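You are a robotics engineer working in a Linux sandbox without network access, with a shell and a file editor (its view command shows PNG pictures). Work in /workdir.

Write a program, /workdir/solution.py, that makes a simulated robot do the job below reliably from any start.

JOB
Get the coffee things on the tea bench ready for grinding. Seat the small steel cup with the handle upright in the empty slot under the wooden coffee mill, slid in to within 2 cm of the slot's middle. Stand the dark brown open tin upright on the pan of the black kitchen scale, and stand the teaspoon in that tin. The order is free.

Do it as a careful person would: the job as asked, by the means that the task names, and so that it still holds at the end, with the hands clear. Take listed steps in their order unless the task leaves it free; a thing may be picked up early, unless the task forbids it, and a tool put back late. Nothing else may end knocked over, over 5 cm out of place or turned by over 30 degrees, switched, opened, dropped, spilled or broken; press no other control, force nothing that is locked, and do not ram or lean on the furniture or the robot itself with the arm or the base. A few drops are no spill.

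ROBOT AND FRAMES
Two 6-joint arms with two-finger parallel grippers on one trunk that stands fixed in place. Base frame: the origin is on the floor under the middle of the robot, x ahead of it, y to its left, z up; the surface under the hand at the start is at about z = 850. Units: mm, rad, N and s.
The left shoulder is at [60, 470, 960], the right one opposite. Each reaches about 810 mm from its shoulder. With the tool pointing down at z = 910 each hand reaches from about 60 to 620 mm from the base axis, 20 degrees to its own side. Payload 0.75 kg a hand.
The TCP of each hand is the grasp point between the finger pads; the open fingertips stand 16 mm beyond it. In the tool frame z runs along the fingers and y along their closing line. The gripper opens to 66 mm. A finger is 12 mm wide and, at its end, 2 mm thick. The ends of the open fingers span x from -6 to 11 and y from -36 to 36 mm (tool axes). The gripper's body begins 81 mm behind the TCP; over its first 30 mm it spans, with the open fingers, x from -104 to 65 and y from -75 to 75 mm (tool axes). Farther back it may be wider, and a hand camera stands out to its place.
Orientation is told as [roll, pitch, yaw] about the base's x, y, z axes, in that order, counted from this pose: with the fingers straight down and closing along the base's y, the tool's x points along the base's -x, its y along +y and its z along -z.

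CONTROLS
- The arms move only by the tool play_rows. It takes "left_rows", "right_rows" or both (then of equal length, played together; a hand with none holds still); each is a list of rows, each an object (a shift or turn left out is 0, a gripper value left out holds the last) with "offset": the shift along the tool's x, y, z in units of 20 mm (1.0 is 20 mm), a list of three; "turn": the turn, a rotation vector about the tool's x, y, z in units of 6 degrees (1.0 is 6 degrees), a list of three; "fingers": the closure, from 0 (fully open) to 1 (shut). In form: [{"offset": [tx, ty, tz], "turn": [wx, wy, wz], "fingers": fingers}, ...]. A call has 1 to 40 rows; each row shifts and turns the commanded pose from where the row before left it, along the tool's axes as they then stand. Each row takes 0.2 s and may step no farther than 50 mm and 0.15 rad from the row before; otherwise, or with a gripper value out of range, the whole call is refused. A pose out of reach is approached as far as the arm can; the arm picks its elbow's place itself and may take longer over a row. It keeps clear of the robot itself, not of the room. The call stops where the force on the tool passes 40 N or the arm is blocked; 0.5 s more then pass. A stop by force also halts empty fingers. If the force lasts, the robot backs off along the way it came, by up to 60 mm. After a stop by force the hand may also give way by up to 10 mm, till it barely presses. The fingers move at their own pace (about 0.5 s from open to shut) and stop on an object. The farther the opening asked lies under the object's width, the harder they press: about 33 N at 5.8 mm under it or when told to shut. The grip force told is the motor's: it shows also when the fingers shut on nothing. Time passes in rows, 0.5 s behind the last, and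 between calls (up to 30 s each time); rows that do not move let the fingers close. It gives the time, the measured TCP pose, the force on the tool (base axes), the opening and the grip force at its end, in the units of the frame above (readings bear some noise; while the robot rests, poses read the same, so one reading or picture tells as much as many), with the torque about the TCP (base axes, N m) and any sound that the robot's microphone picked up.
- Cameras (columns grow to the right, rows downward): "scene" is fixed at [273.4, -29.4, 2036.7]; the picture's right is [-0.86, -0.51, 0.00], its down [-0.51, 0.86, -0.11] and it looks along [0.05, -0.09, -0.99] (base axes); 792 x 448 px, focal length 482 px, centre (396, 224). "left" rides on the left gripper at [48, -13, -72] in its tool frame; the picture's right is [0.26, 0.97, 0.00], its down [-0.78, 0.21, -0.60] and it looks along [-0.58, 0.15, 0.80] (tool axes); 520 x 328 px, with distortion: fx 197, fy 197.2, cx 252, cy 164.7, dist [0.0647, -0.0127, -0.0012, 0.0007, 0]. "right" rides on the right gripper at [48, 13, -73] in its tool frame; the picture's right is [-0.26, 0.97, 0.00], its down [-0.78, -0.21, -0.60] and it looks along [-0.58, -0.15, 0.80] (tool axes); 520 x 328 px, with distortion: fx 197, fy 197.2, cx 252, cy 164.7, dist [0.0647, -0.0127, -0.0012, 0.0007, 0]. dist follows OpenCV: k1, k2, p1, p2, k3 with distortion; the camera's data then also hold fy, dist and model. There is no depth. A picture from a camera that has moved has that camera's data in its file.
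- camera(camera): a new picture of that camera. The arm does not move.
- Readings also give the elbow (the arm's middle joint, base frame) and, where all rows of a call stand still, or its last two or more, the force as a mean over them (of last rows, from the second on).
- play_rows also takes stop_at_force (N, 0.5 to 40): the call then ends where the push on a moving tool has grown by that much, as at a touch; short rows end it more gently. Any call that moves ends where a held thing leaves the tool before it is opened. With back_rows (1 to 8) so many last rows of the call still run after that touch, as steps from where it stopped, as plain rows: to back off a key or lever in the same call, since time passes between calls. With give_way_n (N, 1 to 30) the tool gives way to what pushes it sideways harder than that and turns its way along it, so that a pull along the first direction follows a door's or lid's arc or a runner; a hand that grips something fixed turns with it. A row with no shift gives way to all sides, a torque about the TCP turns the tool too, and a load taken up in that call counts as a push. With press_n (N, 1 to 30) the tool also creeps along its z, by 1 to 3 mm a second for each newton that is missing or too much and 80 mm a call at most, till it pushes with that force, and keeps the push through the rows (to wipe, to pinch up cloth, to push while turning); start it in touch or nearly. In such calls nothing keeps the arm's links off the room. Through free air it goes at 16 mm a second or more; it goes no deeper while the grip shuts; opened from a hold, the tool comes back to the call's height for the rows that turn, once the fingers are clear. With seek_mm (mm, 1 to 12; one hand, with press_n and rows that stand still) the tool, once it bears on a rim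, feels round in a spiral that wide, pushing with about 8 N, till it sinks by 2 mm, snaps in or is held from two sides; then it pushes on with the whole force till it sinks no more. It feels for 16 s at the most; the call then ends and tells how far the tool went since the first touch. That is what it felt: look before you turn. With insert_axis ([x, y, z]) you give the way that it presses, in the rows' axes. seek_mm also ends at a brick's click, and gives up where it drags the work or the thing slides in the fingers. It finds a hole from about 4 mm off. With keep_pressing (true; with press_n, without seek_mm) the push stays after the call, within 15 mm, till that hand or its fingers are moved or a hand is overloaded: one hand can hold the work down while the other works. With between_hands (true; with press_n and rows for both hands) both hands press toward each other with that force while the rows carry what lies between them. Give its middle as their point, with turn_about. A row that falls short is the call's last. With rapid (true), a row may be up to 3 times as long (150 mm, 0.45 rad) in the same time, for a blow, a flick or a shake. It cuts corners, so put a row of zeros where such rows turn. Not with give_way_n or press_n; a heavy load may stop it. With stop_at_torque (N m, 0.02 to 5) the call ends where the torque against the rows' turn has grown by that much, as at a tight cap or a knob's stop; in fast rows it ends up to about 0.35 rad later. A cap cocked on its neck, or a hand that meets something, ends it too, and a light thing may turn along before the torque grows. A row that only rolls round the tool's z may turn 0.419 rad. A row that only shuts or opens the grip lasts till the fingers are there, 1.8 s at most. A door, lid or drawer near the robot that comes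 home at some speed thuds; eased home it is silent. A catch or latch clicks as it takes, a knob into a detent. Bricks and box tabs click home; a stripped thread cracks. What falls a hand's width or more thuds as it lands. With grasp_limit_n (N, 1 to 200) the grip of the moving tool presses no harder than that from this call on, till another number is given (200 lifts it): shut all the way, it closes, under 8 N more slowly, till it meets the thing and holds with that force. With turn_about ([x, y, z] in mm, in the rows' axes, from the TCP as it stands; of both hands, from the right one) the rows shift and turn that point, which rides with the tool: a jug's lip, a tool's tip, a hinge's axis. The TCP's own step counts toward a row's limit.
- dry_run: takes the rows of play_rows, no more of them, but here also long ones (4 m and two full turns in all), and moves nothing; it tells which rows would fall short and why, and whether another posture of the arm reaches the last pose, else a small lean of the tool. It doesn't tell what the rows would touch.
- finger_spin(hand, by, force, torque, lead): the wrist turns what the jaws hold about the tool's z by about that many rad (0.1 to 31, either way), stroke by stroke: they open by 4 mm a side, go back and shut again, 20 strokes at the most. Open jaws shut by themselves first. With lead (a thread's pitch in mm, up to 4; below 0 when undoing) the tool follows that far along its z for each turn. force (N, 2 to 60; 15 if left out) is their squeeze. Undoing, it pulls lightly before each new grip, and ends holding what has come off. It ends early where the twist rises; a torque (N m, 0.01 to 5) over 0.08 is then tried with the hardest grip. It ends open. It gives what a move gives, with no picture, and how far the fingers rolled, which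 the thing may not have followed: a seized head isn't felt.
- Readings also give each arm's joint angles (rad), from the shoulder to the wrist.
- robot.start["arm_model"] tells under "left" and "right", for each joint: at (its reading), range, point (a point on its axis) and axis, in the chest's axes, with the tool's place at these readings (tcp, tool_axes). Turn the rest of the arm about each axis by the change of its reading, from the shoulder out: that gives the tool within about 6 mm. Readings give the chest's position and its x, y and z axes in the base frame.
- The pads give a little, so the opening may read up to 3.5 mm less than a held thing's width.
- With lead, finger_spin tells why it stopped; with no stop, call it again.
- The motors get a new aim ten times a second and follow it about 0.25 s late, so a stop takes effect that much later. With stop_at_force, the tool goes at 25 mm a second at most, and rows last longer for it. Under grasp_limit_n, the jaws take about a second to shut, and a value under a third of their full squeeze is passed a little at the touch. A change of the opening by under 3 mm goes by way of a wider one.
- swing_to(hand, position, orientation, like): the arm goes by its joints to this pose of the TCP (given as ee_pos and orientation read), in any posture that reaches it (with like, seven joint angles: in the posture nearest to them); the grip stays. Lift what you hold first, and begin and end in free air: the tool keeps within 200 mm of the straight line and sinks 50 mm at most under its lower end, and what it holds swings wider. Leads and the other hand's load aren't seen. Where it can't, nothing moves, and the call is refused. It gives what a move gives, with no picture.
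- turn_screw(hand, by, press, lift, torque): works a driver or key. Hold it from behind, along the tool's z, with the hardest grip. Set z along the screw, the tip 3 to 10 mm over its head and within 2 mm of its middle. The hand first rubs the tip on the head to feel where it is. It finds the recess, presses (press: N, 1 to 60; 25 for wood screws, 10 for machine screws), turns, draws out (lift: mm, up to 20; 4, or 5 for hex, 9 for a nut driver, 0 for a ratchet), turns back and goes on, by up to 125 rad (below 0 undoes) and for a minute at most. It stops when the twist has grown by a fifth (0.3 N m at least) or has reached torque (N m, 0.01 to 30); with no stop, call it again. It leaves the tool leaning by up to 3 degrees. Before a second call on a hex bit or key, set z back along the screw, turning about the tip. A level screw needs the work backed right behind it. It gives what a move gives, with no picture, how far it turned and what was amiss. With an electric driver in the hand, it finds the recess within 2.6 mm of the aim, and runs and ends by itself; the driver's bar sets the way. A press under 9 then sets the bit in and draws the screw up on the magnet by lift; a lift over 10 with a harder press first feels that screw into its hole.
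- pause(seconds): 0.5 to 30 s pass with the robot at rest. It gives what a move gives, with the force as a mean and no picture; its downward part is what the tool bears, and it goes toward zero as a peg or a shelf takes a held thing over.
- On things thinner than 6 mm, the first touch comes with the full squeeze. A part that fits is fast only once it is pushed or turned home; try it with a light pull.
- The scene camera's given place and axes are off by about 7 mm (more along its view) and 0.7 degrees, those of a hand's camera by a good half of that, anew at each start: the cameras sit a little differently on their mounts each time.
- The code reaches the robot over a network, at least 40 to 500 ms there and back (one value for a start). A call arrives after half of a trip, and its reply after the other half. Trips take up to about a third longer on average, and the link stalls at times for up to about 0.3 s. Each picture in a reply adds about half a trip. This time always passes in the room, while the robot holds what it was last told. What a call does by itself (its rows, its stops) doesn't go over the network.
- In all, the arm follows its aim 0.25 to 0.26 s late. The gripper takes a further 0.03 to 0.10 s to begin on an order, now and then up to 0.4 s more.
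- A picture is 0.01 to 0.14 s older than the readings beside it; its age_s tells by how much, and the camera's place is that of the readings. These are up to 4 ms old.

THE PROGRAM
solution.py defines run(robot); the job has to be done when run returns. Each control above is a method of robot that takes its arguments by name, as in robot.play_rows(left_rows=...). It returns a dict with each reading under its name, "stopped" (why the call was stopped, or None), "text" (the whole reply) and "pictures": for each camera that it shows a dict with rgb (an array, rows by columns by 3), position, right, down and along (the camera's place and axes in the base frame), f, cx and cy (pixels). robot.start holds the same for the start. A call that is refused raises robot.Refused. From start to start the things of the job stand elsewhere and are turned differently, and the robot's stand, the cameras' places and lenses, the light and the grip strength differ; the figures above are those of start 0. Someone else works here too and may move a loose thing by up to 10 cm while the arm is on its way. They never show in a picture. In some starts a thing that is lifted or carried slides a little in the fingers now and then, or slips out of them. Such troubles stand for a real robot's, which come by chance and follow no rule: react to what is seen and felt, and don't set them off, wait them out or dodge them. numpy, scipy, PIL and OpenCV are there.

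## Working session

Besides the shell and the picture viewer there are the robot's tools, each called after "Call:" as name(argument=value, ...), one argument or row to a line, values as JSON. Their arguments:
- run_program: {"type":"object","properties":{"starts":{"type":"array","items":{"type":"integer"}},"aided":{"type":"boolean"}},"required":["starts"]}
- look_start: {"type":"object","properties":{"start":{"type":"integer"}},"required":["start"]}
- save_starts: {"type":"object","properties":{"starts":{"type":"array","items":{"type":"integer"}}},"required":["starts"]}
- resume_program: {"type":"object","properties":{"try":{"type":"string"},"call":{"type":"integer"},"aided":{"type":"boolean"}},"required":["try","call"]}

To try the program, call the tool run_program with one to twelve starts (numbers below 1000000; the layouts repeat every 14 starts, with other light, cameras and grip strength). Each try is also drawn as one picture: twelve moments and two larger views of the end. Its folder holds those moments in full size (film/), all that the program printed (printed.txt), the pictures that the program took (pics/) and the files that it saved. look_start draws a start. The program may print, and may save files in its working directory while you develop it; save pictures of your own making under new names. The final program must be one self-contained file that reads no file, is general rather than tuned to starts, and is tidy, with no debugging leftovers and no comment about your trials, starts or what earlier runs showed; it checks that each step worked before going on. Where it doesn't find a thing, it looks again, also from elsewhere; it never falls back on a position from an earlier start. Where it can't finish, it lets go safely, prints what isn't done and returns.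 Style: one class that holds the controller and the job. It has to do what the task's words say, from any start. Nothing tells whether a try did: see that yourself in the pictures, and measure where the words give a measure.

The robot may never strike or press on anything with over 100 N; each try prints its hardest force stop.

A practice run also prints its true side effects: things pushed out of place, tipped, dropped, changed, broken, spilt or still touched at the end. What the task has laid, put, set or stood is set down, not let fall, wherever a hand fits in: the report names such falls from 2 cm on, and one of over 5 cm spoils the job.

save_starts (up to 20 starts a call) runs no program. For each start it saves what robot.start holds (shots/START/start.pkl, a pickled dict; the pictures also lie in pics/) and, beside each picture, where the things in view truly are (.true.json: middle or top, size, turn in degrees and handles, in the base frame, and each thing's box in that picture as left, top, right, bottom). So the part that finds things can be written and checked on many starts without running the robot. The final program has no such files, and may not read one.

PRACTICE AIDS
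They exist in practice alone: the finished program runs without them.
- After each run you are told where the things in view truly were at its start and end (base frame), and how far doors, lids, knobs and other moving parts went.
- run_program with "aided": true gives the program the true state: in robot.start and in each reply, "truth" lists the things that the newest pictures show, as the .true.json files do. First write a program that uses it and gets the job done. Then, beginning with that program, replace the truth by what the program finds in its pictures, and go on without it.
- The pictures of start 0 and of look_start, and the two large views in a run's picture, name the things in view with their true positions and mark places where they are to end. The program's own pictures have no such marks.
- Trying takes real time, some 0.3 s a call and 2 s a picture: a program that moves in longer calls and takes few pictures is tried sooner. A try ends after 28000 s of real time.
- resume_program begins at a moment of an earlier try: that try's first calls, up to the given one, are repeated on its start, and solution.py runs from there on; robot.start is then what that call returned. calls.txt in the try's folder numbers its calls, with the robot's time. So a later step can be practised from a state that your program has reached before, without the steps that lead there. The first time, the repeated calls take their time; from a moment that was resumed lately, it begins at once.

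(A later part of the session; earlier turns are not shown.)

```bash
cd /workdir/dev; cat p1_head.py; cat p2_core.py
```

```text
"""Get the coffee things ready: the tin onto the scale, the cup into the mill, the spoon into the tin.

The things are first found by colour and shape in the scene picture. Their outlines, and those
of the fingers, are then fitted to the edges in each picture of the right hand's camera. One
Kalman filter holds the poses of the things together with the errors of the joints and of both
cameras, so that every move is planned for where the hand truly is. Units: mm and rad.
"""
from types import SimpleNamespace

import cv2
import numpy as np
from scipy.spatial import ConvexHull

GOALS = {'tin': 'the tin on the scale', 'cup': 'the cup in the mill', 'spoon': 'the spoon in the tin'}
ATTEMPTS = 4

BENCH = 850.0
UP = np.array([0.0, 0.0, 1.0])
FULL_OPENING = 66.0
REACH = 800.0
TRAVEL_HEIGHT = BENCH + 275
LEFT_REST = np.array([300.0, 470.0, BENCH + 310])
RIGHT_REST = np.array([230.0, -40.0, TRAVEL_HEIGHT])
DEG = np.pi / 180

# Shapes. A thing's origin is the middle of its foot. The mill's slot, the cup's handle,
# the scale's display and the spoon's handle all lie toward the thing's own -x.
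TIN_RADIUS, TIN_HEIGHT, TIN_FLOOR = 33.5, 85.0, 7.0
CUP_RADIUS, CUP_HEIGHT = 39.2, 55.0
CUP_HANDLE = np.array([-48.0, 0.0, 40.0])
MILL_HALF = np.array([75.0, 75.0])
SLOT_MIDDLE = np.array([-5.0, 0.0, 12.0])
SCALE_HALF = np.array([110.0, 85.0])
PAN_MIDDLE = np.array([18.0, 0.0, 18.0])
SPOON_TIP = np.array([65.0, 0.0, 5.0])

# Points in the tool frame: between the pads, the fingertips' far corner, and one that the camera sees well.
PINCH = np.array([3.0, 0.0, 8.0])
FINGERTIP = np.array([-1.0, 0.0, 16.0])
IN_SIGHT = np.array([-50.0, -20.0, 240.0])

# What an edge looks like toward its marked side: lighter, lighter or bluer, or any change.
LIGHTER, PALER, ANY = 0, 1, 2


def unit(v):
    return v / np.maximum(np.linalg.norm(v, axis=-1, keepdims=True), 1e-9)


def rotation(vector):
    return cv2.Rodrigues(np.asarray(vector, float))[0]


def rotation_vector(matrix):
    return cv2.Rodrigues(np.ascontiguousarray(matrix, float))[0].ravel()


def frame(position, axes=np.eye(3)):
    pose = np.eye(4)
    pose[:3, :3], pose[:3, 3] = axes, position
    return pose


def nudged(pose, shift, turn=(0.0, 0.0, 0.0)):
    """The pose shifted, and turned about its own origin, in its parent's axes."""
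    return frame(pose[:3, 3] + shift, rotation(turn) @ pose[:3, :3])


def difference(start, end):
    return np.r_[end[:3, 3] - start[:3, 3], rotation_vector(end[:3, :3] @ start[:3, :3].T)]


def carried(pose, points):
    return np.asarray(points, float) @ pose[:3, :3].T + pose[:3, 3]


def level(heading):
    return np.array([np.cos(heading), np.sin(heading), 0.0])


def heading_of(vector):
    return np.arctan2(vector[1], vector[0])


def tilt_of(pose):
    return np.arccos(np.clip(pose[2, 2], -1, 1))


def standing(position, heading):
    return frame(position, rotation(UP * heading))


def hand_pose(position, heading, lean, point=(0.0, 0.0, 0.0)):
    """Tool pose with `point` at `position`, the fingers leaning from straight down toward `heading`."""
    axes = rotation(UP * heading) @ rotation([0, -lean, 0]) @ np.diag([-1.0, 1.0, -1.0])
    return frame(position - axes @ point, axes)


def edges(points, along, toward, kind):
    """Edge samples as rows: point, direction of the edge, direction of its marked side, kind."""
    ones = np.ones((len(points), 1))
    return np.hstack([points, ones * along, ones * toward, ones * kind])


def segment(start, end, toward, kind, count):
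    start, end = np.array(start, float), np.array(end, float)
    points = start + (np.arange(count)[:, None] + 0.5) / count * (end - start)
    return edges(points, unit(end - start), np.array(toward, float), kind)


def ring(radius, height, kind, count):
    outward = np.array([level(a) for a in np.arange(count) * 2 * np.pi / count])
    return edges(outward * radius + UP * height, np.cross(UP, outward), outward, kind)


def facing(rows, eye):
    return (rows[:, 6:9] * (eye - rows[:, :3])).sum(1) > 0


def flanks(foot_radius, top_radius, height, eye, kind, count):
    """The two straight outlines of an upright tapered drum."""
    radius = foot_radius + (top_radius - foot_radius) * eye[2] / height
    distance = np.hypot(eye[0], eye[1])
    if distance < 1.15 * abs(radius):
        return []
    sides = [level(heading_of(eye) + s * np.arccos(radius / distance)) for s in (-1, 1)]
    return [segment(s * foot_radius, s * top_radius + UP * height, s, kind, count) for s in sides]


def slab_outline(low, high, rounding, eye, kind, counts, trim=0.0):
    """The outline of a box with rounded edges."""
    low, high = np.array(low, float) + rounding, np.array(high, float) - rounding
    rows = []
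    for k in np.flatnonzero(counts):
        i, j = (k + 1) % 3, (k + 2) % 3
        for si, sj in ((-1, -1), (-1, 1), (1, -1), (1, 1)):
            a = low.copy()
            a[i], a[j] = (high if si > 0 else low)[i], (high if sj > 0 else low)[j]
            if (si * (eye[i] - a[i]) > rounding) == (sj * (eye[j] - a[j]) > rounding):
                continue
            b = a.copy()
            a[k], b[k] = low[k] + trim, high[k] - trim
            out = unit(np.cross(b - a, a - eye))
            out *= np.sign(out[i] * si + out[j] * sj)
            rows.append(segment(a + rounding * out, b + rounding * out, out, kind, counts[k]))
    return rows


def outline(name, eye, opening, held):
    """Edge samples of a thing, as seen from `eye` in the thing's own frame."""
    if name == 'fingers':
        rows, gap = [], opening / 2
        for s in (-1, 1):
            rows += [segment([8.8, s * (gap + 2.2), 16], [16.9, s * (gap + 19.5), -24], [1, 0, 1], LIGHTER, 14),
                     segment([7.8, s * gap, 16], [0, s * gap, 16], [0, -s, 0], LIGHTER, 6),
                     segment([-1, s * gap, 16], [-22.5, s * (gap + 5.9), -44], [0, -s, 0], LIGHTER, 14)]
    elif name == 'mill':
        rows = slab_outline([-75, -75, 0], [75, 75, 12], 3.5, eye, LIGHTER, (12, 16, 2))
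        rows += slab_outline([-66, -66, 91.3], [66, 66, 102.4], 1, eye, ANY, (8, 12, 1))
        hopper = ring(51.6, 155, ANY, 24)
        rows.append(hopper[facing(hopper, eye) | (eye[2] > 175)])
        for s in (-1, 1):
            rows.append(segment([-58, s * 62, 14], [-58, s * 62, 86], [0, s, 0], ANY, 8))
            if eye[0] < -80 and s * eye[1] < 50:
                rows.append(segment([-58, s * 50.5, 14], [-58, s * 50.5, 86], [0, s, 0], LIGHTER, 10))
    elif name == 'scale':
        rows = slab_outline([*-SCALE_HALF, 3], [*SCALE_HALF, 18], 2, eye, LIGHTER, (16, 14, 0), trim=15)
    elif name == 'tin':
        foot, rim = ring(TIN_RADIUS, 0.5, PALER, 40), ring(TIN_RADIUS, TIN_HEIGHT, LIGHTER, 48)
        lip = ring(TIN_RADIUS - 0.9, TIN_HEIGHT, LIGHTER, 48)
        rows = [foot[facing(foot, eye)], rim[~facing(rim, eye)], lip[facing(lip, eye)]]
        rows += flanks(TIN_RADIUS, TIN_RADIUS, TIN_HEIGHT, eye, PALER, 10)
    elif name == 'cup':
        foot, rim = ring(35.6, 0.5, ANY, 40), ring(CUP_RADIUS, CUP_HEIGHT, ANY, 32)
        rows = [foot[facing(foot, eye)]] + slab_outline([-60, -10, 37], [-39, 10, 43], 1.2, eye, ANY, (4, 6, 2))
        rows += flanks(35.6, CUP_RADIUS, CUP_HEIGHT, eye, ANY, 8)
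        from_above = eye[2] - CUP_HEIGHT > 0.15 * np.hypot(eye[0], eye[1])
        rows.append(ring(37.7, CUP_HEIGHT, LIGHTER, 48) if from_above else rim[facing(rim, eye)])
    else:
        kind = ANY if held else PALER
        bowl = ring(1.0, 0.0, kind, 24)
        bowl = bowl[bowl[:, 0] > -0.95]
        rows = [edges(bowl[:, :3] * [20, 12.3, 1] + [45, 0, 6], bowl[:, 3:6] * [20, 12.3, 1], -bowl[:, 6:9], kind),
                segment([-64, -4, 2], [-64, 4, 2], [1, 0, 0], kind, 4)]
        rows += [segment([-62, s * 5, 2], [18, s * 2.2, 5], [0, -s, 0], kind, 18) for s in (-1, 1)]
    return np.vstack(rows)


def block(low, high):
    return ConvexHull([[x, y, z] for x in (low[0], high[0]) for y in (low[1], high[1])
                       for z in (low[2], high[2])]).equations


def drum(foot_radius, top_radius, foot, top):
    return ConvexHull(np.vstack([ring(foot_radius, foot, 0, 16), ring(top_radius, top, 0, 16)])[:, :3]).equations


def blocked(solid, eye, points):
    """Which of the points a convex solid hides from the eye."""
    speed = (points - eye) @ solid[:, :3].T
    crossing = -(solid[:, :3] @ eye + solid[:, 3]) / np.where(abs(speed) < 1e-9, 1e-9, speed)
    return np.where(speed < 0, crossing, 0).max(1).clip(0) < np.where(speed < 0, 1, crossing).min(1).clip(None, 1)


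def sampled(image, pixels):
    pixels = pixels.clip(-9, 9999).astype(np.float32)
    return cv2.remap(image, pixels[..., 0], pixels[..., 1], cv2.INTER_LINEAR)


def ramp(values, zero, one):
    return np.clip((values - zero) / (one - zero), 0, 1)


# The things as convex parts, which hide what lies behind them and have to be kept clear of.
SOLIDS = {
    'mill': [block([-72, -72, 1], [72, 72, 10.5]), block([-56, -60, 12], [56, -52, 91]),
             block([-56, 52, 12], [56, 60, 91]), block([50, -60, 12], [56, 60, 91]),
             block([-64, -64, 93], [64, 64, 101]), drum(18, 49, 102, 153), block([-9, -88, 178], [9, -68, 212])],
    'scale': [block([-105, -80, 4], [105, 80, 16])],
    'tin': [drum(31.5, 31.5, 2, 83.5)],
    'cup': [drum(34, 37, 2, 53.5), block([-58, -8, 39], [-38, 8, 41])],
    'spoon': [block([-65, -5, 0], [25, 5, 5]), block([25, -12, 1], [65, 12, 7])],
}

# The left finger as convex parts in the tool frame, y counted from its pad.
FINGER_PARTS = [
    np.array([[9, 0, 16], [9, 2.5, 16], [-1.2, 0, 16], [-1.2, 2.5, 16], [20, 26, -38], [20, 0, -38],
              [-25, 6, -50], [-25, 26, -50]]),
    np.array([[x, y, z] for x, z in ((29, -46), (36, -60), (-22, -46), (-22, -66)) for y in (5, 40)]),
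]

# Outer points of the hand in the tool frame: rail, block, camera and wrist.
HAND_POINTS = np.array(
    [[x, y, z] for x in (-20, 20) for y in (-75, -40, 40, 75) for z in (-81, -111)]
    + [[x, y, z] for x in (-104, -65) for y in (-22, 22) for z in (-81, -120)]
    + [[65, y, z] for y in (-10, 35) for z in (-70, -111)]
    + [[x, y, z] for x in (-35, 35) for y in (-35, 35) for z in (-150, -200, -250)]
    + [[0, y, -40] for y in (-45, 45)], float)

# How the things look from above: the height of that look, the headings to try, and regions
# (u along the thing, v across, r from its middle) with the colour that each of them has.
LOOKS = {
    'scale': (18, np.arange(-42, 43, 6), [
        ('dark', lambda u, v, r: (abs(u - 18) < 85) & (abs(v) < 78)),
        ('dark', lambda u, v, r: abs(np.maximum(abs(u) - 110, abs(v) - 85) + 7) < 4),
        ('light', lambda u, v, r: abs(np.maximum(abs(u) - 110, abs(v) - 85) - 12) < 6),
        ('light', lambda u, v, r: (abs(u + 86) < 11) & (abs(v) < 28))]),
    'mill': (102, np.arange(-42, 43, 6), [
        ('brown', lambda u, v, r: (np.maximum(abs(u), abs(v)) < 62) & (r > 64)),
        ('dark', lambda u, v, r: r < 35),
        ('not brown', lambda u, v, r: abs(np.maximum(abs(u), abs(v)) - 82) < 8)]),
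    'tin': (TIN_HEIGHT, [0], [
        ('black', lambda u, v, r: r < 26),
        ('not black', lambda u, v, r: abs(r - 41) < 4),
        ('light', lambda u, v, r: abs(r - 46) < 6),
        ('not green', lambda u, v, r: abs(r - 34) < 6)]),
    'cup': (CUP_HEIGHT, np.arange(-180, 180, 10), [
        ('grey', lambda u, v, r: r < 22),
        ('grey', lambda u, v, r: abs(r - 29) < 6),
        ('not grey', lambda u, v, r: (abs(r - 47) < 4) & ((u > 0) | (abs(v) > 14))),
        ('steel', lambda u, v, r: (abs(u + 50) < 7) & (abs(v) < 7)),
        ('not shiny', lambda u, v, r: (abs(u + 54) < 10) & (abs(abs(v) - 19) < 4))]),
    'spoon': (4, np.arange(-180, 180, 5), [
        ('bluer', lambda u, v, r: np.hypot((u - 45) / 17, v / 10) < 1),
        ('bench', lambda u, v, r: (abs(np.hypot((u - 45) / 28, v / 20) - 1) < 0.15) & (u > 24)),
        ('bluer', lambda u, v, r: (abs(u + 40) < 22) & (abs(v) < 3)),
        ('bluer', lambda u, v, r: (abs(u) < 20) & (abs(v) < 2)),
        ('bench', lambda u, v, r: (abs(u + 22) < 42) & (abs(v - 12) < 3)),
        ('bench', lambda u, v, r: (abs(u + 22) < 42) & (abs(v + 12) < 3))]),
}

# How well an outline has to fit in a hand picture.
FIT = {'mill': 0.58, 'scale': 0.58, 'tin': 0.48, 'cup': 0.57, 'spoon': 0.45}

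# The opening that the fingers read when they hold a thing.
GRIPPED = {'tin': (1.2, 12), 'cup': (14, 25), 'spoon': (2, 13)}

# How freely a held thing slides along the tool's axes (mm) and turns about them (degrees).
PLAY = {'tin': (0.8, 0.15, 0.8, 0.6, 1, 0.6), 'cup': (0.5, 0.2, 0.5, 0.5, 1, 0.5),
        'spoon': (0.5, 0.05, 0.3, 0.1, 1, 0.1)}

# The filter's state: six numbers for each of these.
SLOTS = {name: slice(6 * i, 6 * i + 6) for i, name in enumerate(
    ('joints', 'mount', 'scene', 'mill', 'scale', 'tin', 'cup', 'spoon'))}

class CoffeeJob:
    """The right arm's controller, its sight and the job. A step that goes wrong raises RuntimeError."""

    ARM_JOINTS = [0, 1, 3, 4, 5, 6]

    def __init__(self, robot):
        self.robot = robot
        start = robot.start
        model = start['arm_model']['right']
        chest = frame(start['chest position'], np.array(start['chest axes']).T)
        self.rest_joints, self.limits = (np.array(model[k])[self.ARM_JOINTS] for k in ('at', 'range'))
        self.pivots = carried(chest, model['point'])[self.ARM_JOINTS]
        self.axes = unit(np.array(model['axis'])[self.ARM_JOINTS]) @ chest[:3, :3].T
        self.rest_tool = chest @ frame(model['tcp'], rotation(rotation_vector(np.array(model['tool_axes']).T)))
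        self.shoulder = self.pivots[0]
        self.read(start)
        self.mount = np.linalg.inv(self.forward(self.joints)) @ self.stated_camera(start['pictures']['right'])

        self.things = {}
        self.done = set()
        self.setbacks = 0
        self.held = None
        self.trail = []
        self.way_out = [70 * UP]
        self.state = np.zeros(6 * len(SLOTS))
        self.spread = np.zeros((len(self.state),) * 2)
        self.loosen('joints', np.array([1.2, 1.0, 1.0, 3.0, 2.5, 3.5]) * DEG)
        self.loosen('mount', [4, 4, 4.5, 0.3 * DEG, 0.3 * DEG, 0.3 * DEG])
        self.loosen('scene', [8, 8, 14, 0.7 * DEG, 0.7 * DEG, 0.7 * DEG])
        self.seen_from = self.joints
        self.random = np.random.default_rng(0)

    # ---- the arm

    def read(self, reply):
        self.joints = np.array(reply['right_joint angles'])[self.ARM_JOINTS]
        self.opening = reply['right_gripper_width']
        self.force = np.array(reply['right_wrist_force'])
        self.left_hand = np.array(reply['left_ee_pos'])

    def forward(self, joints, jacobian=False):
        links, lines = np.eye(4), []
        for pivot, axis, angle in zip(self.pivots, self.axes, joints - self.rest_joints):
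            lines.append((carried(links, pivot), links[:3, :3] @ axis))
            turn = rotation(axis * angle)
            links = links @ frame(pivot - turn @ pivot, turn)
        tool = links @ self.rest_tool
        if not jacobian:
< truncated lines 334-493 >
...ngs[name], change[:3], change[3:])

    def pose(self, name):
        return self.tool() @ self.relative(name) if name == self.held else self.relative(name)

    def place(self, name):
        return self.pose(name)[:3, 3]

    def in_camera(self, view, name, state):
        """A thing's pose in the frame of the view's camera, or the base's for the name None."""
        tool = self.forward(view.joints + state[SLOTS['joints']])
        error = state[SLOTS['mount' if view.on_hand else 'scene']]
        camera = nudged(self.mount if view.on_hand else view.stated, error[:3], error[3:])
        from_base = np.linalg.inv(tool @ camera if view.on_hand else camera)
        if name is None:
            return from_base
        if name == 'fingers':
            return from_base @ tool
        return from_base @ (tool if name == self.held else np.eye(4)) @ self.relative(name, state)

    # ---- sight

    @staticmethod
    def stated_camera(picture):
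        axes = np.array([picture['right'], picture['down'], picture['along']]).T
        return frame(picture['position'], rotation(rotation_vector(axes)))

    def take(self, camera, reply=None):
        """A picture freed of distortion, with its gradients of lightness and of blueness."""
        picture = (reply or self.robot.camera(camera=camera))['pictures'][camera]
        view = SimpleNamespace(on_hand=camera == 'right', stated=self.stated_camera(picture), opening=self.opening,
                               focal=np.array([picture['f'], picture.get('fy', picture['f'])]),
                               centre=np.array([picture['cx'], picture['cy']]), rgb=np.float32(picture['rgb']))
        view.inside = np.ones(view.rgb.shape[:2], np.uint8)
        if 'dist' in picture:
            matrix = np.vstack([np.c_[np.diag(view.focal), view.centre], UP])
            maps = cv2.initUndistortRectifyMap(matrix, np.array(picture['dist'], float), None, matrix,
                                               view.inside.shape[::-1], cv2.CV_32FC1)
            view.rgb = cv2.remap(view.rgb, *maps, cv2.INTER_CUBIC, borderMode=cv2.BORDER_REPLICATE).clip(0, 255)
            view.inside = cv2.remap(view.inside, *maps, cv2.INTER_NEAREST)
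        view.inside = view.clear = cv2.erode(view.inside, np.ones((5, 5), np.uint8), borderValue=0)
        smooth = cv2.GaussianBlur(view.rgb, (0, 0), 0.8)
        view.tones = np.dstack([view.rgb.mean(2), 350 * (smooth[..., 2] - smooth[..., 0]) / (smooth.sum(2) + 90)])
        view.fine, view.coarse = (np.dstack([cv2.Sobel(cv2.GaussianBlur(view.tones, (0, 0), blur), -1, *order) / 8
                                             for order in ((1, 0), (0, 1))]) for blur in (0.8, 1.6))
        if view.on_hand:
            self.joints = self.inverse(view.stated @ np.linalg.inv(self.mount), self.joints)[0]
        view.joints = self.joints
        moved = min(1.0, np.linalg.norm(self.joints - self.seen_from) / 0.8)
        self.loosen('joints', (0.15 + 0.85 * moved) * np.array([0.35, 0.4, 0.5, 0.6, 0.5, 0.7]) * DEG)
        self.seen_from = self.joints
        if view.on_hand:
            if view.opening > 60:
                self.observe(view, 'fingers', 0.5)
            self.mask_fingers(view)
        return view

    @staticmethod
    def pixels(view, points):
        return points[..., :2] / points[..., 2:].clip(3) * view.focal + view.centre

    def mask_fingers(self, view):
        tool, clear = self.in_camera(view, 'fingers', self.state), view.inside.copy()
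        for part in FINGER_PARTS:
            for side in (-1, 1):
                corners = self.pixels(view, carried(tool, (part + [0, view.opening / 2, 0]) * [1, side, 1]))
                cv2.fillConvexPoly(clear, cv2.convexHull(np.int32(corners.round())), 0)
        view.clear = cv2.erode(clear, np.ones((7, 7), np.uint8))

    def hidden(self, view, points, names, state):
        """Which of the points, given in the camera's frame, lie behind one of the named things."""
        behind = np.zeros(len(points), bool)
        for name in names:
            back = np.linalg.inv(self.in_camera(view, name, state))
            for solid in SOLIDS[name]:
                behind |= blocked(solid, back[:3, 3], carried(back, points))
        return behind

    def visible_edges(self, view, name, state, margin=0):
        """The thing's edge samples in view, or within `margin` pixels of it, and how the state moves them."""
        pose = self.in_camera(view, name, state)
        rows = outline(name, np.linalg.inv(pose)[:3, 3], view.opening, name == self.held)
        points = carried(pose, rows[:, :3])
        clear = cv2.dilate(view.clear, np.ones((2 * margin + 1,) * 2, np.uint8))
        shown = (points[:, 2] > 15) & (sampled(clear, self.pixels(view, points)[:, None])[:, 0] > 0)
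        if name != 'fingers':
            shown &= ~self.hidden(view, points, [n for n in self.things if not n == name == 'spoon'], state)
        if shown.sum() < 14:
            return None
        rows, points = rows[shown], points[shown]
        pixels = self.pixels(view, points)
        along, toward = (self.pixels(view, points + 0.1 * rows[:, k:k + 3] @ pose[:3, :3].T) - pixels for k in (3, 6))
        normals = unit(along)[:, ::-1] * [1, -1]
        normals *= np.where((normals * toward).sum(1) < 0, -1, 1)[:, None]
        motion, numbers = np.zeros((len(state), len(rows), 3)), np.arange(len(state))
        for part in {'joints', 'mount' if view.on_hand else 'scene', name} & set(SLOTS):
            for i in numbers[SLOTS[part]]:
                motion[i] = carried(self.in_camera(view, name, state + 1e-4 * (numbers == i)), rows[:, :3]) - points
        slopes = self.pixels(view, points + motion) - pixels
        return SimpleNamespace(points=points, pixels=pixels, normals=normals, kinds=rows[:, 9:],
                               motion=1e4 * motion.transpose(1, 2, 0), slopes=1e4 * slopes.transpose(1, 2, 0),
                               noise=np.hypot(0.6, 0.4 * view.focal[0] / points[:, 2]))

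    @staticmethod
    def contrast(view, gradients, seen, pixels):
        """How strongly the picture shows each edge sample's kind of edge at the given pixels."""
        values = sampled(gradients, pixels)
        across = values[..., :2] * seen.normals[:, None, :1] + values[..., 2:] * seen.normals[:, None, 1:]
        light, blue = across[..., 0], across[..., 1]
        strength = np.select([seen.kinds == LIGHTER, seen.kinds == PALER], [light, np.maximum(light, blue)],
                             np.hypot(light, 0.6 * blue))
        return strength.clip(0) * (sampled(view.clear, pixels) > 0)

    def match(self, view, seen, pixels, reach):
        """Offset along its normal to the edge near each sample, and that edge's clarity from 0 to 1."""
        offsets = np.arange(-reach - 0.5, reach + 0.6, 0.5)
        line = pixels[:, None] + offsets[:, None] * seen.normals[:, None]
        along = seen.normals[:, None, ::-1] * [1, -1]
        strength = sum(self.contrast(view, view.fine, seen, line + k * along) for k in (-1.5, 0, 1.5)) / 3
        before, middle, after = strength[:, :-2], strength[:, 1:-1], strength[:, 2:]
        peaks = (middle >= before) & (middle > after) & (middle > 0.8) & (before > 0) & (after > 0)
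        merit = peaks * np.sqrt(middle) * np.exp(-0.5 * (offsets[1:-1] / (0.8 * reach)) ** 2)
        best = np.arange(len(pixels)), merit.argmax(1)
        a, b, c = before[best], middle[best], after[best]
        found = merit[best] > 0
        return found * (offsets[1:-1][best[1]] + 0.25 * (a - c) / np.minimum(a - 2 * b + c, -1e-6)), found * b / (b + 2)

    def settle(self, view, name, start):
        """Pull the state from `start` onto the nearby edges. Gives how well they agree, the state and its spread."""
        seen, state = self.visible_edges(view, name, start), start
        if seen is None:
            return 0.0, self.state, self.spread
        rates = np.einsum('nij,ni->nj', seen.slopes, seen.normals)
        for reach in (3, 2.5, 2.5):
            offsets, clarity = self.match(view, seen, seen.pixels + seen.slopes @ (state - start), reach)
            weights = clarity / (seen.noise ** 2 + 0.5 * offsets ** 2) * min(1, 50 / len(rates))
            information = rates.T @ (rates * weights[:, None])
            spread = np.linalg.solve(np.eye(len(state)) + self.spread @ information, self.spread)
            state = self.state + spread @ rates.T @ (weights * (offsets + rates @ (state - self.state)))
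        agreement = np.minimum(1, 1.3 * clarity) * np.exp(-0.5 * offsets ** 2 / (0.6 + seen.noise ** 2))
        return agreement.sum() / (len(rates) + 3), state, (spread + spread.T) / 2

    def fit(self, view, name):
        """The best fit of a thing's outline within the present spread: its quality, state and spread."""
        seen = self.visible_edges(view, name, self.state, 15)
        if seen is None:
            return 0.0, self.state, self.spread
        values, vectors = np.linalg.eigh(self.spread)
        root = vectors * np.sqrt(values.clip(1e-14))
        _, sizes, modes = np.linalg.svd((seen.slopes @ root).reshape(-1, len(root)), full_matrices=False)
        modes, jitter = modes[:6], np.minimum(0.6, 1.5 * np.sqrt(len(seen.points)) / sizes[:6])
        motion = seen.motion @ root @ modes.T
        guesses = self.random.normal(0, 1.3, (6000, 6)) * np.linspace(0, 1, 6000)[:, None] ** 0.2
        for width, count in ((2.5, 24), (1, 12), (1, 6), (1, 6)):
            pixels = self.pixels(view, seen.points[:, None] + (motion @ guesses.T).swapaxes(1, 2))
            strength = self.contrast(view, view.coarse, seen, pixels)
            merit = (strength / (strength + 3)).sum(0) / (sampled(view.clear, pixels).sum(0) + 0.25 * len(pixels))
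            leaders = []
            for guess in guesses[np.argsort(0.002 * (guesses ** 2).sum(1) - merit)[:400]]:
                if len(leaders) < count and all(np.linalg.norm((guess - other) / jitter) > 3 for other in leaders):
                    leaders.append(guess)
            guesses = np.vstack([leaders, *(self.random.normal(g, width * jitter, (150, 6)) for g in leaders)])

        def surprise(state):
            return np.sum((modes @ np.linalg.solve(root, state - self.state)) ** 2)

        fits = [self.settle(view, name, self.state + root @ modes.T @ guess) for guess in [np.zeros(6)] + leaders]
        best = max(fits, key=lambda fit: fit[0] - 0.004 * surprise(fit[1]))
        quality, state, spread = self.settle(view, name, self.settle(view, name, best[1])[1])
        return quality - 0.005 * max(0.0, surprise(state) - 15), state, spread

    def observe(self, view, name, least, *slacks):
        """Take in what the view shows of a thing, if its outline fits well enough within one of the slacks."""
        before, best = self.spread, (least, self.state, self.spread)
        freedom = np.array(PLAY[name] if name == self.held else (1, 1, 0, 0, 0, 1)) * [1, 1, 1, DEG, DEG, DEG]
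        for slack in slacks or [0]:
            self.spread = before.copy()
            if slack:
                self.loosen(name, freedom * slack)
            quality, state, spread = self.fit(view, name)
            best = max(best, (quality - 0.004 * slack, state, spread), key=lambda fit: fit[0])
            if quality > 0.7:
                break
        _, self.state, self.spread = best
        return best[0] > least

    def colour_maps(self, view, height, xs, ys):
        """The picture laid onto a level plane, as degrees of the colours in LOOKS."""
        base = self.in_camera(view, None, self.state)

        def laid(z):
            grid = np.stack([*np.meshgrid(xs, ys, indexing='ij'), np.full((len(xs), len(ys)), z)], -1)
            points = carried(base, grid)
            pixels = self.pixels(view, points)
            hidden = self.hidden(view, points.reshape(-1, 3), self.things, self.state).reshape(grid.shape[:2])
            return sampled(view.rgb, pixels), (sampled(view.clear, pixels) > 0) & ~hidden

        rgb, known = laid(BENCH)
        if known.sum() < 100:
            return None
        rgb = rgb[known]
        bench = np.median(rgb[rgb.sum(1) >= np.percentile(rgb.sum(1), 55)], axis=0)
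        rgb, known = laid(height)
        rgb = np.float32(rgb / bench)
        light, total = rgb.mean(2), rgb.sum(2) + 0.3
        blue, red = (rgb[..., 2] - rgb[..., 0]) / total, (rgb[..., 0] - rgb[..., 1]) / total
        around = cv2.medianBlur(np.uint8((128 + 1000 * blue).clip(0, 255)), 17) / 1000 - 0.128
        maps = {'dark': ramp(light, 0.45, 0.3), 'black': ramp(light, 0.24, 0.14), 'light': ramp(light, 0.3, 0.5),
                'brown': ramp(red, 0.015, 0.045), 'green': ramp(red, -0.005, -0.03),
                'steel': ramp(blue, 0.005, 0.035) * ramp(light, 0.15, 0.3),
                'dull': ramp(blue, -0.02, 0.0) * ramp(light, 0.12, 0.22) * ramp(light, 0.85, 0.65),
                'bluer': ramp(blue - around, 0.005, 0.04) * ramp(light, 0.3, 0.45)}
        maps['grey'] = np.maximum(maps['dull'], maps['steel'] * ramp(light, 1.05, 0.9))
        maps['shiny'] = maps['steel'] * ramp(light, 0.2, 0.55)
        maps['bench'] = (1 - maps['bluer']) * ramp(light, 0.5, 0.7)
        maps.update({'not ' + colour: 1 - values for colour, values in list(maps.items())})
        return {colour: np.float32(np.where(known, values, 0.3)) for colour, values in maps.items()}

    def candidates(self, view, name):
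        """The places that look most like the thing standing on the bench, best first, with their likeness."""
        height, headings, regions = LOOKS[name]
        cell = 2.0 if name == 'spoon' else 2.5
        xs, ys = np.arange(150, 810, cell), np.arange(-600, 260, cell)
        maps = self.colour_maps(view, BENCH + height, xs, ys)
        if maps is None:
            return []
        span = np.arange(-(size := 70 if name == 'scale' else 46), size + 1) * cell
        x, y = np.meshgrid(span, span, indexing='ij')
        scores = []
        for heading in np.radians(headings):
            u, v = x * np.cos(heading) + y * np.sin(heading), y * np.cos(heading) - x * np.sin(heading)
            score = 1.0
            for colour, region in regions:
                kernel = np.float32(region(u, v, np.hypot(x, y)))
                score = score * cv2.filter2D(maps[colour], -1, kernel / kernel.sum(), borderType=cv2.BORDER_CONSTANT)
            scores.append(score)
        best, turns, found = np.max(scores, 0), np.argmax(scores, 0), []
        grid = np.stack([*np.meshgrid(xs, ys, indexing='ij'), np.full(best.shape, BENCH + 8)], -1)
        best[np.linalg.norm((grid - self.shoulder)[..., :2], axis=-1) > REACH] = 0
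        best[self.gaps(grid, set(self.things) & {'mill', 'scale'}) < 0] = 0
        for _ in range(6):
            spot = np.unravel_index(best.argmax(), best.shape)
            found.append((float(best[spot]), standing(grid[spot] - 8 * UP, headings[turns[spot]] * DEG)))
            best[np.linalg.norm(grid - grid[spot], axis=-1) < 40] = 0
        return found
```

```bash
cd /workdir/dev; cat p3_job.py
```

```text
    # ---- finding the things

    def handle_marks(self, view, state, turns):
        """For each turn of the cup, how much paler its handle's place is than what lies on its three sides."""
        patches = [[u + du, v + dv, 43] for u, v in ((-53, 0), (-53, -18), (-53, 18), (-68, 0))
                   for du in (-3, 0, 3) for dv in (-3, 0, 3)]
        pose = self.in_camera(view, 'cup', state)
        points = np.array([carried(pose @ standing(0, turn), patches) for turn in turns])
        pixels = self.pixels(view, points)
        tones = sampled(view.tones, pixels).reshape(len(turns), 4, -1, 2).mean(2) * [1, 3]
        marks = (tones[:, :1] - tones[:, 1:]).max(2).min(1)
        covered = self.hidden(view, points.reshape(-1, 3), set(self.things) - {'cup'}, state).reshape(len(turns), -1)
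        # Where another thing covers the place, the handle may well be there.
        return np.where(covered.mean(1) > 0.15, 20, marks) * sampled(view.clear, pixels).all(1)

    def try_place(self, view, name, pose):
        """Fit a thing's outline about a pose. The round cup is tried at each turn where a handle seems to show."""
        def fitted(guess):
            self.suppose_standing(name, guess, 9 if view.on_hand else 5, 5 * DEG)
            quality, state, _ = self.fit(view, name)
            return quality, guess, state

        fit = fitted(pose)
        if name != 'cup':
            return fit
        turns, rivals = np.radians(np.arange(-180, 180, 3)), [(0.0, (0.0, *fit[1:]))]
        pose, marks = self.relative(name, fit[2]), self.handle_marks(view, fit[2], turns)
        for _ in range(3):
            if marks.max() < 12:
                break
            turn = turns[marks.argmax()]
            marks[np.cos(turns - turn) > 0.9] = 0
            fit = fitted(pose @ standing(0, turn))
            mark = self.handle_marks(view, fit[2], turns[abs(turns) < 7 * DEG]).max()
            if mark > 12:
                rivals.append((fit[0] + 0.002 * min(mark, 50), fit))
        return max(rivals, key=lambda rival: rival[0])[1]

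    def find(self, view, name, candidates):
        """Settle on the candidate that fits best by colours and outline, if any of them fits."""
        fits, faint, known = [], name == 'spoon', self.pose(name) if name in self.things else None
        for likeness, pose in candidates:
            if likeness > (0.03 if faint else 0.15):
                quality, pose, state = self.try_place(view, name, pose)
                del self.things[name]
                merit = likeness * quality ** 2
                if quality > 0.62 if view.on_hand else quality > 0.4 and merit > (0.007 if faint else 0.1):
                    fits.append((merit, pose, state))
        if fits:
            _, pose, state = max(fits, key=lambda fit: fit[0])
            self.suppose_standing(name, pose, 60, 9 * DEG)
            _, self.state, self.spread = self.settle(view, name, state)
        elif known is not None:
            self.suppose_standing(name, known, 8)

    def overlooking(self, spot):
        """A pose from which the hand's camera looks down on a spot of the bench."""
        return self.in_reach([hand_pose(spot, self.bearing(spot), lean * DEG, IN_SIGHT) for lean in (-15, 5, 25)])

    def lookouts(self):
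        """Cameras to search with, and poses that keep the hand out of their way or carry them over the bench."""
        yield 'scene', hand_pose(np.array([280.0, -490.0, 1120.0]), -15 * DEG, 0)
        yield 'scene', hand_pose(np.array([130.0, -200.0, 1120.0]), 70 * DEG, 0)
        for x, y in ((400, -300), (300, -150), (440, -110), (560, -220), (300, -380), (480, -440), (260, -20)):
            yield 'right', self.overlooking(np.array([x, y, BENCH]))

    def survey(self, *needed):
        """Search from one lookout after another till the places of the needed things are known.

        After repeated setbacks the search begins at another lookout.
        """
        lookouts, first = list(self.lookouts()), max(0, self.setbacks - 1)
        for camera, pose in lookouts[first:] + lookouts[:first]:
            if all(name in self.things for name in needed):
                break
            self.travel(pose)
            view = self.take(camera)
            for name in LOOKS:
                if name not in self.things and name not in self.done:
                    self.find(view, name, self.candidates(view, name))
        for name in needed:
            if name not in self.things:
                raise RuntimeError(f'the {name} is nowhere to be seen')

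    def raised(self, name):
        """Whether a thing is known to stand on the scale or in the mill."""
        return name in ('tin', 'cup') and name in self.things and self.place(name)[2] > BENCH + 6

    def confirm(self, view, name):
        """Find a thing anew in a hand picture, near where it was, or else have it searched for."""
        if not self.observe(view, name, FIT[name], 2.5, 10):
            if name != self.held and not self.raised(name):
                del self.things[name]
            raise RuntimeError(f'the {name} is not where it was')

    def look(self, name, *others):
        """Confirm a thing in a new picture, and take in what shows of the others. Gives how far off it was."""
        view = self.take('right')
        before = np.linalg.inv(self.tool()) @ self.pose(name)
        self.confirm(view, name)
        for other in others:
            if other in self.things:
                self.observe(view, other, 0.62, 2)
        return np.linalg.norm(difference(before, np.linalg.inv(self.tool()) @ self.pose(name))[:3])

    def inspect(self, name, base, pose):
        """Look from a pose at a thing and at what it stands on. Gives the view, or None if the thing is gone."""
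        self.set_fingers(FULL_OPENING)
        self.travel(pose)
        view = self.take('right')
        if base in self.things:
            self.confirm(view, base)
        if self.observe(view, name, 0.48, 2.5, 10, 25):
            return view
        del self.things[name]
        self.done.discard(name)
        return None

    # ---- steps that all things share

    def bearing(self, position):
        return heading_of(position - self.shoulder)

    def gaps(self, points, names):
        """About how far each of the points lies from the named things."""
        gaps = [np.full(points.shape[:-1], 99.0)]
        for name in names:
            local = carried(np.linalg.inv(self.pose(name)), points)
            gaps += [(local @ solid[:, :3].T + solid[:, 3]).max(-1) for solid in SOLIDS[name]]
        return np.min(gaps, 0)

    def within(self, name, position):
        """A position in a thing's own frame."""
        return carried(np.linalg.inv(self.pose(name)), position)

    def aloft(self, pose):
        """The pose at the height where nothing is in the way, leaning outward if the arm would fall short."""
        across = np.cross(level(self.bearing(pose[:3, 3])), UP)
        poses = [nudged(pose, UP * max(0, TRAVEL_HEIGHT - pose[2, 3]), across * lean * DEG) for lean in (0, 12, 24, 36)]
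        return self.in_reach(poses, 0.65)

    def travel(self, pose):
        """Go to a pose: straight if it is close by, else up, across and down."""
        gap = difference(self.tool(), pose)
        if np.linalg.norm(gap[:3]) > 45 or np.linalg.norm(gap[3:]) > 20 * DEG:
            self.go(self.aloft(self.tool()), within=10, tries=2)
            self.swing(self.aloft(pose))
        self.go(pose, within=8)

    def clear_swing(self, pose):
        """Whether the hand and what it holds can swing to a pose without coming near anything."""
        path = self.arc(pose)
        error = self.tool() @ np.linalg.inv(path(0))
        shape = np.vstack([HAND_POINTS, carried(self.relative(self.held), np.linspace(-SPOON_TIP, SPOON_TIP, 6))])
        points = np.array([carried(error @ path(t), shape) for t in np.linspace(0, 1, 30)])
        return self.gaps(points, set(self.things) - {self.held}).min() > 25

    def approach(self, name, grips, stops, *others):
        """Close in on the first free one of the poses `grips()`, by stops (back, up, less lean) with a look at each."""
        def way(choice):
            pose = grips()[choice]
            return [nudged(pose, up * UP - back * np.cross(pose[:3, 1], UP), lean * pose[:3, 1])
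                    for back, up, lean in stops]

        def free(poses):
            points = np.array([carried(pose, HAND_POINTS) for pose in poses])
            return self.gaps(points, self.things).min() > 6 and self.posture(*poses) is not None

        choice = next((c for c in range(len(grips())) if free(way(c))), None)
        if choice is None:
            raise RuntimeError(f'the hand cannot get at the {name}')
        self.travel(way(choice)[0])
        self.look(name, *others)
        for number in range(1, len(stops)):
            for _ in range(3):
                if not free(way(choice)[number:]):
                    raise RuntimeError(f'the way to the {name} is no longer free')
                self.go(way(choice)[number], 60, 3)
                if self.look(name, *others) < 7:
                    break
            else:
                raise RuntimeError(f'the {name} does not stay in place')
        return grips()[choice]

    def take_hold(self, name, pinched):
        """Shut the fingers on a point of the thing. They draw it into their middle and square it."""
        tool, pose = self.tool(), self.pose(name)
        point = carried(pose, pinched)
        if name != 'tin':
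            askew = np.arcsin(pose[:3, 0] @ tool[:3, 1]) * np.sign(pose[:3, 1] @ tool[:3, 1])
            pose = standing(pose[:3, 3], heading_of(pose[:3, 0]) - askew)
            pose = nudged(pose, point - carried(pose, pinched))
        relative = np.linalg.inv(tool) @ pose
        self.set_fingers(0)
        self.play([{}, {}])
        if not GRIPPED[name][0] < self.opening < GRIPPED[name][1]:
            raise RuntimeError(f'the fingers missed the {name}')
        self.held, self.trail = name, [tool]
        self.suppose(name, nudged(relative, [0, -carried(relative, pinched)[1], 0]), np.zeros(6))
        turns = {'tin': (3, 3, 3), 'cup': (2, 2, 3), 'spoon': (2, 2, 1.5)}[name]
        self.loosen(name, [2, 0.7, 2, *np.radians(turns)])

    def holding(self, position, heading):
        """The tool pose, with this heading, that holds the thing at a position, as upright as the reach allows."""
        tool = np.linalg.inv(self.relative(self.held))
        if tilt_of(tool) < 106 * DEG:
            raise RuntimeError(f'the {self.held} has turned too far in the fingers')
        upright = standing(position, heading + np.pi / 2 - heading_of(tool[:3, 1]))
        poses = [nudged(upright, UP * TIN_RADIUS * lean, np.cross(level(heading), UP) * lean) @ tool
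                 for lean in np.radians([0, 4, 8, 12, 16, 20])]
        return self.in_reach(poses + poses[:1], 0.5)

    def carry(self, goal, radius):
        """Take the held thing, level, to where the tool pose `goal` has it, around whatever is in the way."""
        start, relative = self.tool(), self.relative(self.held)
        shape = np.vstack([HAND_POINTS, carried(relative, ring(radius, -8, 0, 12)[:, :3])])
        way = difference(start, goal)
        others = [name for name in self.things if name not in (self.held, 'scale', 'spoon')]
        parts = np.linspace(0, 1, 10)[:, None]

        def cost(corner):
            total = 0.0
            for a, b in ((np.zeros(6), corner), (corner, way)):
                points = np.array([carried(nudged(start, d[:3], d[3:]), shape) for d in a + parts * (b - a)])
                shortfall = (22 - self.gaps(points, others).min(1)).clip(0)
                total += np.linalg.norm((b - a)[:3]) * (1 + np.mean(shortfall ** 2) / 40)
            return total

        corners = [np.r_[x, y, way[2:] / 2] for x in np.linspace(min(0, way[0]), max(0, way[0]) + 60, 7)
                   for y in np.linspace(min(0, way[1]) - 80, max(0, way[1]) + 80, 9)]
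        corner = min([way / 2] + corners, key=cost)
        for stop in (corner, way):
            self.go(nudged(start, stop[:3], stop[3:]), 70, 6)

    def support(self, position):
        """The height of the surface under a position."""
        for name, half, top in (('scale', SCALE_HALF, PAN_MIDDLE), ('mill', MILL_HALF, SLOT_MIDDLE)):
            if name in self.things and all(abs(self.within(name, position)[:2]) < half):
                return BENCH + top[2]
        return BENCH

    def leave(self):
        """From now on take the thing that was held to stand on what is under it."""
        name, pose = self.held, self.pose(self.held)
        self.held = None
        foot = [*pose[:2, 3], self.support(pose[:3, 3])]
        self.suppose_standing(name, standing(foot, heading_of(pose[:3, 0])), 3)

    def let_go(self):
        """Open the fingers and draw the hand away."""
        if self.held:
            self.leave()
        self.set_fingers(max(self.opening, 36))
        while self.way_out:
            self.go(nudged(self.tool(), self.way_out.pop(0)), 60, 10, tries=2)
        self.way_out = [70 * UP]

    def put_back(self):
        """Take the held thing back the way it came and set it down."""
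        self.play([{}, {}])
        self.trail = self.trail[:-1] or self.trail
        while len(self.trail) > 1:
            *earlier, pose = self.trail
            (self.go if np.linalg.norm(difference(self.tool(), pose)[3:]) < 1 else self.swing)(pose, 70)
            self.trail, self.way_out = earlier, [70 * UP]
        first = self.trail[0]
        self.go(nudged(first, 12 * UP), 50)
        self.touch_down(first[2, 3])

    def recover(self, name):
        """Get the hand empty and clear after a step went wrong. The thing will be looked for anew."""
        for attempt in range(4):
            try:
                if self.held and attempt < 3:
                    self.put_back()
                self.let_go()
                break
            except RuntimeError as trouble:
                print(f'While getting clear, {trouble}.')
        if not self.raised(name):
            self.things.pop(name, None)

    # ---- the tin

    def view_of_tin(self):
        tin = self.place('tin')
        return hand_pose(tin + 215 * UP - 125 * level(self.bearing(tin)), self.bearing(tin), 22 * DEG)

    def tin_is_done(self):
        self.survey('scale')
        return (self.raised('tin') and self.inspect('tin', 'scale', self.view_of_tin())
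                and abs(self.within('scale', self.place('tin')) - PAN_MIDDLE).max() < 30)

    def fetch_tin(self):
        def rim_point():
            tin = self.place('tin')
            return tin + 33 * level(self.bearing(tin) - np.pi / 2) + UP * (TIN_HEIGHT - 10)

        def grips():
            return [hand_pose(rim_point(), self.bearing(self.place('tin')) + turn * DEG, lean * DEG, [2, 0, 4])
                    for turn in (0, 12, -12) for lean in (30, 15, 42)]

        self.survey('scale', 'tin')
        self.set_fingers(FULL_OPENING)
        self.travel(self.view_of_tin())
        self.look('tin', 'scale')
        self.set_fingers(40)
        self.approach('tin', grips, [(80, 70, 0), (28, 45, 0), (0, 0, 0)], 'scale')
        self.take_hold('tin', self.within('tin', rim_point()))

    def deliver_tin(self):
        def over_pan(*offset):
            spot = carried(self.pose('scale'), PAN_MIDDLE + offset)
            return self.holding(spot, self.bearing(spot))

        tin = self.place('tin')
        self.go(self.holding([*tin[:2], BENCH + PAN_MIDDLE[2] + 20], self.bearing(tin)), 50)
        self.look('tin', 'scale')
        # It comes in over the display, clear of the tare button.
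        self.carry(over_pan(-175, 10, 20), TIN_RADIUS)
        self.look('tin', 'scale')
        self.go(over_pan(-6, 0, 18), 70, 6)
        self.look('tin', 'scale')
        self.go(over_pan(-4, 0, 12), 50, 6)
        self.touch_down(over_pan(-4, 0, 0)[2, 3])
        self.way_out = [55 * UP - 20 * level(self.bearing(self.place('tin')))]
        self.let_go()

    # ---- the cup

    def view_of_slot(self, back=150, up=70):
        mill = self.pose('mill')
        return hand_pose(carried(mill, [-back, 0, up]), heading_of(mill[:3, 0]), 58 * DEG)

    def cup_is_done(self):
        self.survey('mill')
        return (self.raised('cup') and self.inspect('cup', 'mill', self.view_of_slot())
                and np.linalg.norm(self.within('mill', self.place('cup')) - SLOT_MIDDLE) < 12)

    def fetch_cup(self):
        def grips():
            cup = self.pose('cup')
            return [hand_pose(carried(cup, CUP_HANDLE), heading_of(cup[:3, 0]) + turn * DEG, 58 * DEG, PINCH)
                    for turn in (0, 7, -7, 14, -14, 22, -22)]

        self.survey('mill', 'cup')
        self.set_fingers(FULL_OPENING)
        if self.setbacks % 2 and not self.raised('cup'):
            self.travel(self.overlooking(self.place('cup')))
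            self.find(self.take('right'), 'cup', [(1.0, self.pose('cup'))])
        # The mill is measured first, from where the hand will stand with the cup, which then hides most of it.
        self.travel(self.view_of_slot(170, 110))
        self.look('mill')
        self.go(self.view_of_slot())
        self.look('mill')
        self.set_fingers(46)
        self.approach('cup', grips, [(60, 80, 22 * DEG), (40, 35, 0), (16, 12, 0), (0, 0, 0)])
        self.take_hold('cup', CUP_HANDLE)

    def deliver_cup(self):
        def in_line(back, up, aside=0):
            mill = self.pose('mill')
            return self.holding(carried(mill, SLOT_MIDDLE + [-back, -aside, up]), heading_of(mill[:3, 0]))

        cup = self.pose('cup')
        self.go(self.holding([*cup[:2, 3], BENCH + 22], heading_of(cup[:3, 0])), 50)
        self.look('cup')
        # From here on the arm only stretches and sinks: friction would hold back a joint that has to turn round.
        self.carry(in_line(123, 20, 9), CUP_RADIUS)
        self.way_out = [15 * UP - 70 * self.pose('mill')[:3, 0]]
        for back, up in ((117, 14), (90, 13), (62, 12), (32, 10), (0, 7)):
            self.look('cup', 'mill')
            self.go(in_line(back, up), 40, 3)
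        self.look('cup', 'mill')
        self.touch_down(in_line(0, 0)[2, 3])
        self.let_go()

    # ---- the spoon

    def spoon_is_done(self):
        """Whether something light shows in the tin's black opening."""
        self.survey('tin')
        view = 'spoon' not in self.things and self.inspect('tin', 'scale', self.view_of_tin())
        if not view:
            return False
        grid = np.mgrid[-27:28, -27:28, TIN_HEIGHT:TIN_HEIGHT + 1].reshape(3, -1).T
        points = carried(self.in_camera(view, 'tin', self.state), grid[np.hypot(*grid.T[:2]) < 27])
        light = sampled(view.rgb.mean(2), self.pixels(view, points)[:, None]) / np.percentile(view.rgb, 90)
        return np.percentile(light, 98) > np.median(light) + 0.12

    def fetch_spoon(self):
        pinched = np.array([-36.0, 0.0, 0.0])

        def grips():
            spoon = self.pose('spoon')
            return [hand_pose(carried(spoon, pinched), heading_of(-spoon[:3, 0]) + turn * DEG, lean * DEG, FINGERTIP)
                    for turn in (0, 8, -8, 16, -16) for lean in (-12, -22)]

        self.survey('tin', 'spoon')
        self.set_fingers(34)
        grip = self.approach('spoon', grips, [(80, 110, 0), (50, 60, 0), (15, 35, 0), (0, 14, 0)])
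        self.touch_down(grip[2, 3])
        # The fingertips rub on the bench, so they close by degrees.
        self.set_fingers(28, 22, 16)
        self.take_hold('spoon', pinched)

    def deliver_spoon(self):
        def over_tin(back, up, tilt=22):
            """The tool pose that has the spoon's tip at this place, pointing back by `tilt` if the reach allows."""
            tin, spoon = self.place('tin'), self.relative('spoon')
            lean = np.arctan2(spoon[0, 0], spoon[2, 0]) - tilt * DEG
            tip = tin - back * level(self.bearing(tin)) + UP * up
            poses = [hand_pose(tip, self.bearing(tin), lean + more * DEG, carried(spoon, SPOON_TIP))
                     for more in (0, 4, 8, 12, 16, 20)]
            return self.in_reach(poses + poses[:1], 0.8)

        self.go(nudged(self.tool(), UP * 32), 50, 6)
        self.observe(self.take('right'), 'spoon', FIT['spoon'], 2.5, 10)
        # It is turned round low over the bench where nothing is in the way.
        low = over_tin(300, self.tool()[2, 3] - 16 - self.place('tin')[2], 90)
        if self.clear_swing(low):
            self.swing(low)
            self.go(over_tin(180, 85, 30), within=8)
        else:
            self.travel(over_tin(180, 85, 30))
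        self.look('tin', 'scale', 'spoon')
        self.go(over_tin(75, TIN_HEIGHT + 40), within=8)
        self.go(over_tin(-3, TIN_HEIGHT + 35), 60, 3)
        self.way_out = [45 * UP, 45 * UP - 70 * level(self.bearing(self.place('tin')))]
        self.go(over_tin(0, TIN_HEIGHT - 20), 50, 3)
        self.go(over_tin(12, TIN_FLOOR + 16), 50, 3)
        self.touch_down(over_tin(12, TIN_FLOOR)[2, 3], beyond=3)
        self.let_go()
        del self.things['spoon']

    # ---- the job

    def see_to(self, name, is_done, fetch, deliver):
        """Bring a thing to its place and see that it is there, in several attempts if need be."""
        for attempt in range(ATTEMPTS + 1):
            self.setbacks = attempt
            try:
                self.stow_left_hand()
                if is_done():
                    self.done.add(name)
                    return
                self.done.discard(name)
                if attempt < ATTEMPTS:
                    fetch()
                    deliver()
            except RuntimeError as trouble:
                print(f'With the {name}, {trouble}.')
                self.done.discard(name)
                self.recover(name)

    def run(self):
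        steps = [('tin', self.tin_is_done, self.fetch_tin, self.deliver_tin),
                 ('cup', self.cup_is_done, self.fetch_cup, self.deliver_cup),
                 ('spoon', self.spoon_is_done, self.fetch_spoon, self.deliver_spoon)]
        self.take('right', self.robot.start)
        # The second round makes sure that everything still holds.
        for step in steps + steps:
            self.see_to(*step)
        try:
            self.travel(hand_pose(RIGHT_REST, 15 * DEG, 15 * DEG))
        except RuntimeError as trouble:
            print(f'While drawing back, {trouble}.')
        undone = [goal for name, goal in GOALS.items() if name not in self.done]
        print('Not done: ' + '; '.join(undone) + '.' if undone else 'The coffee things are ready.')


def run(robot):
    CoffeeJob(robot).run()
```

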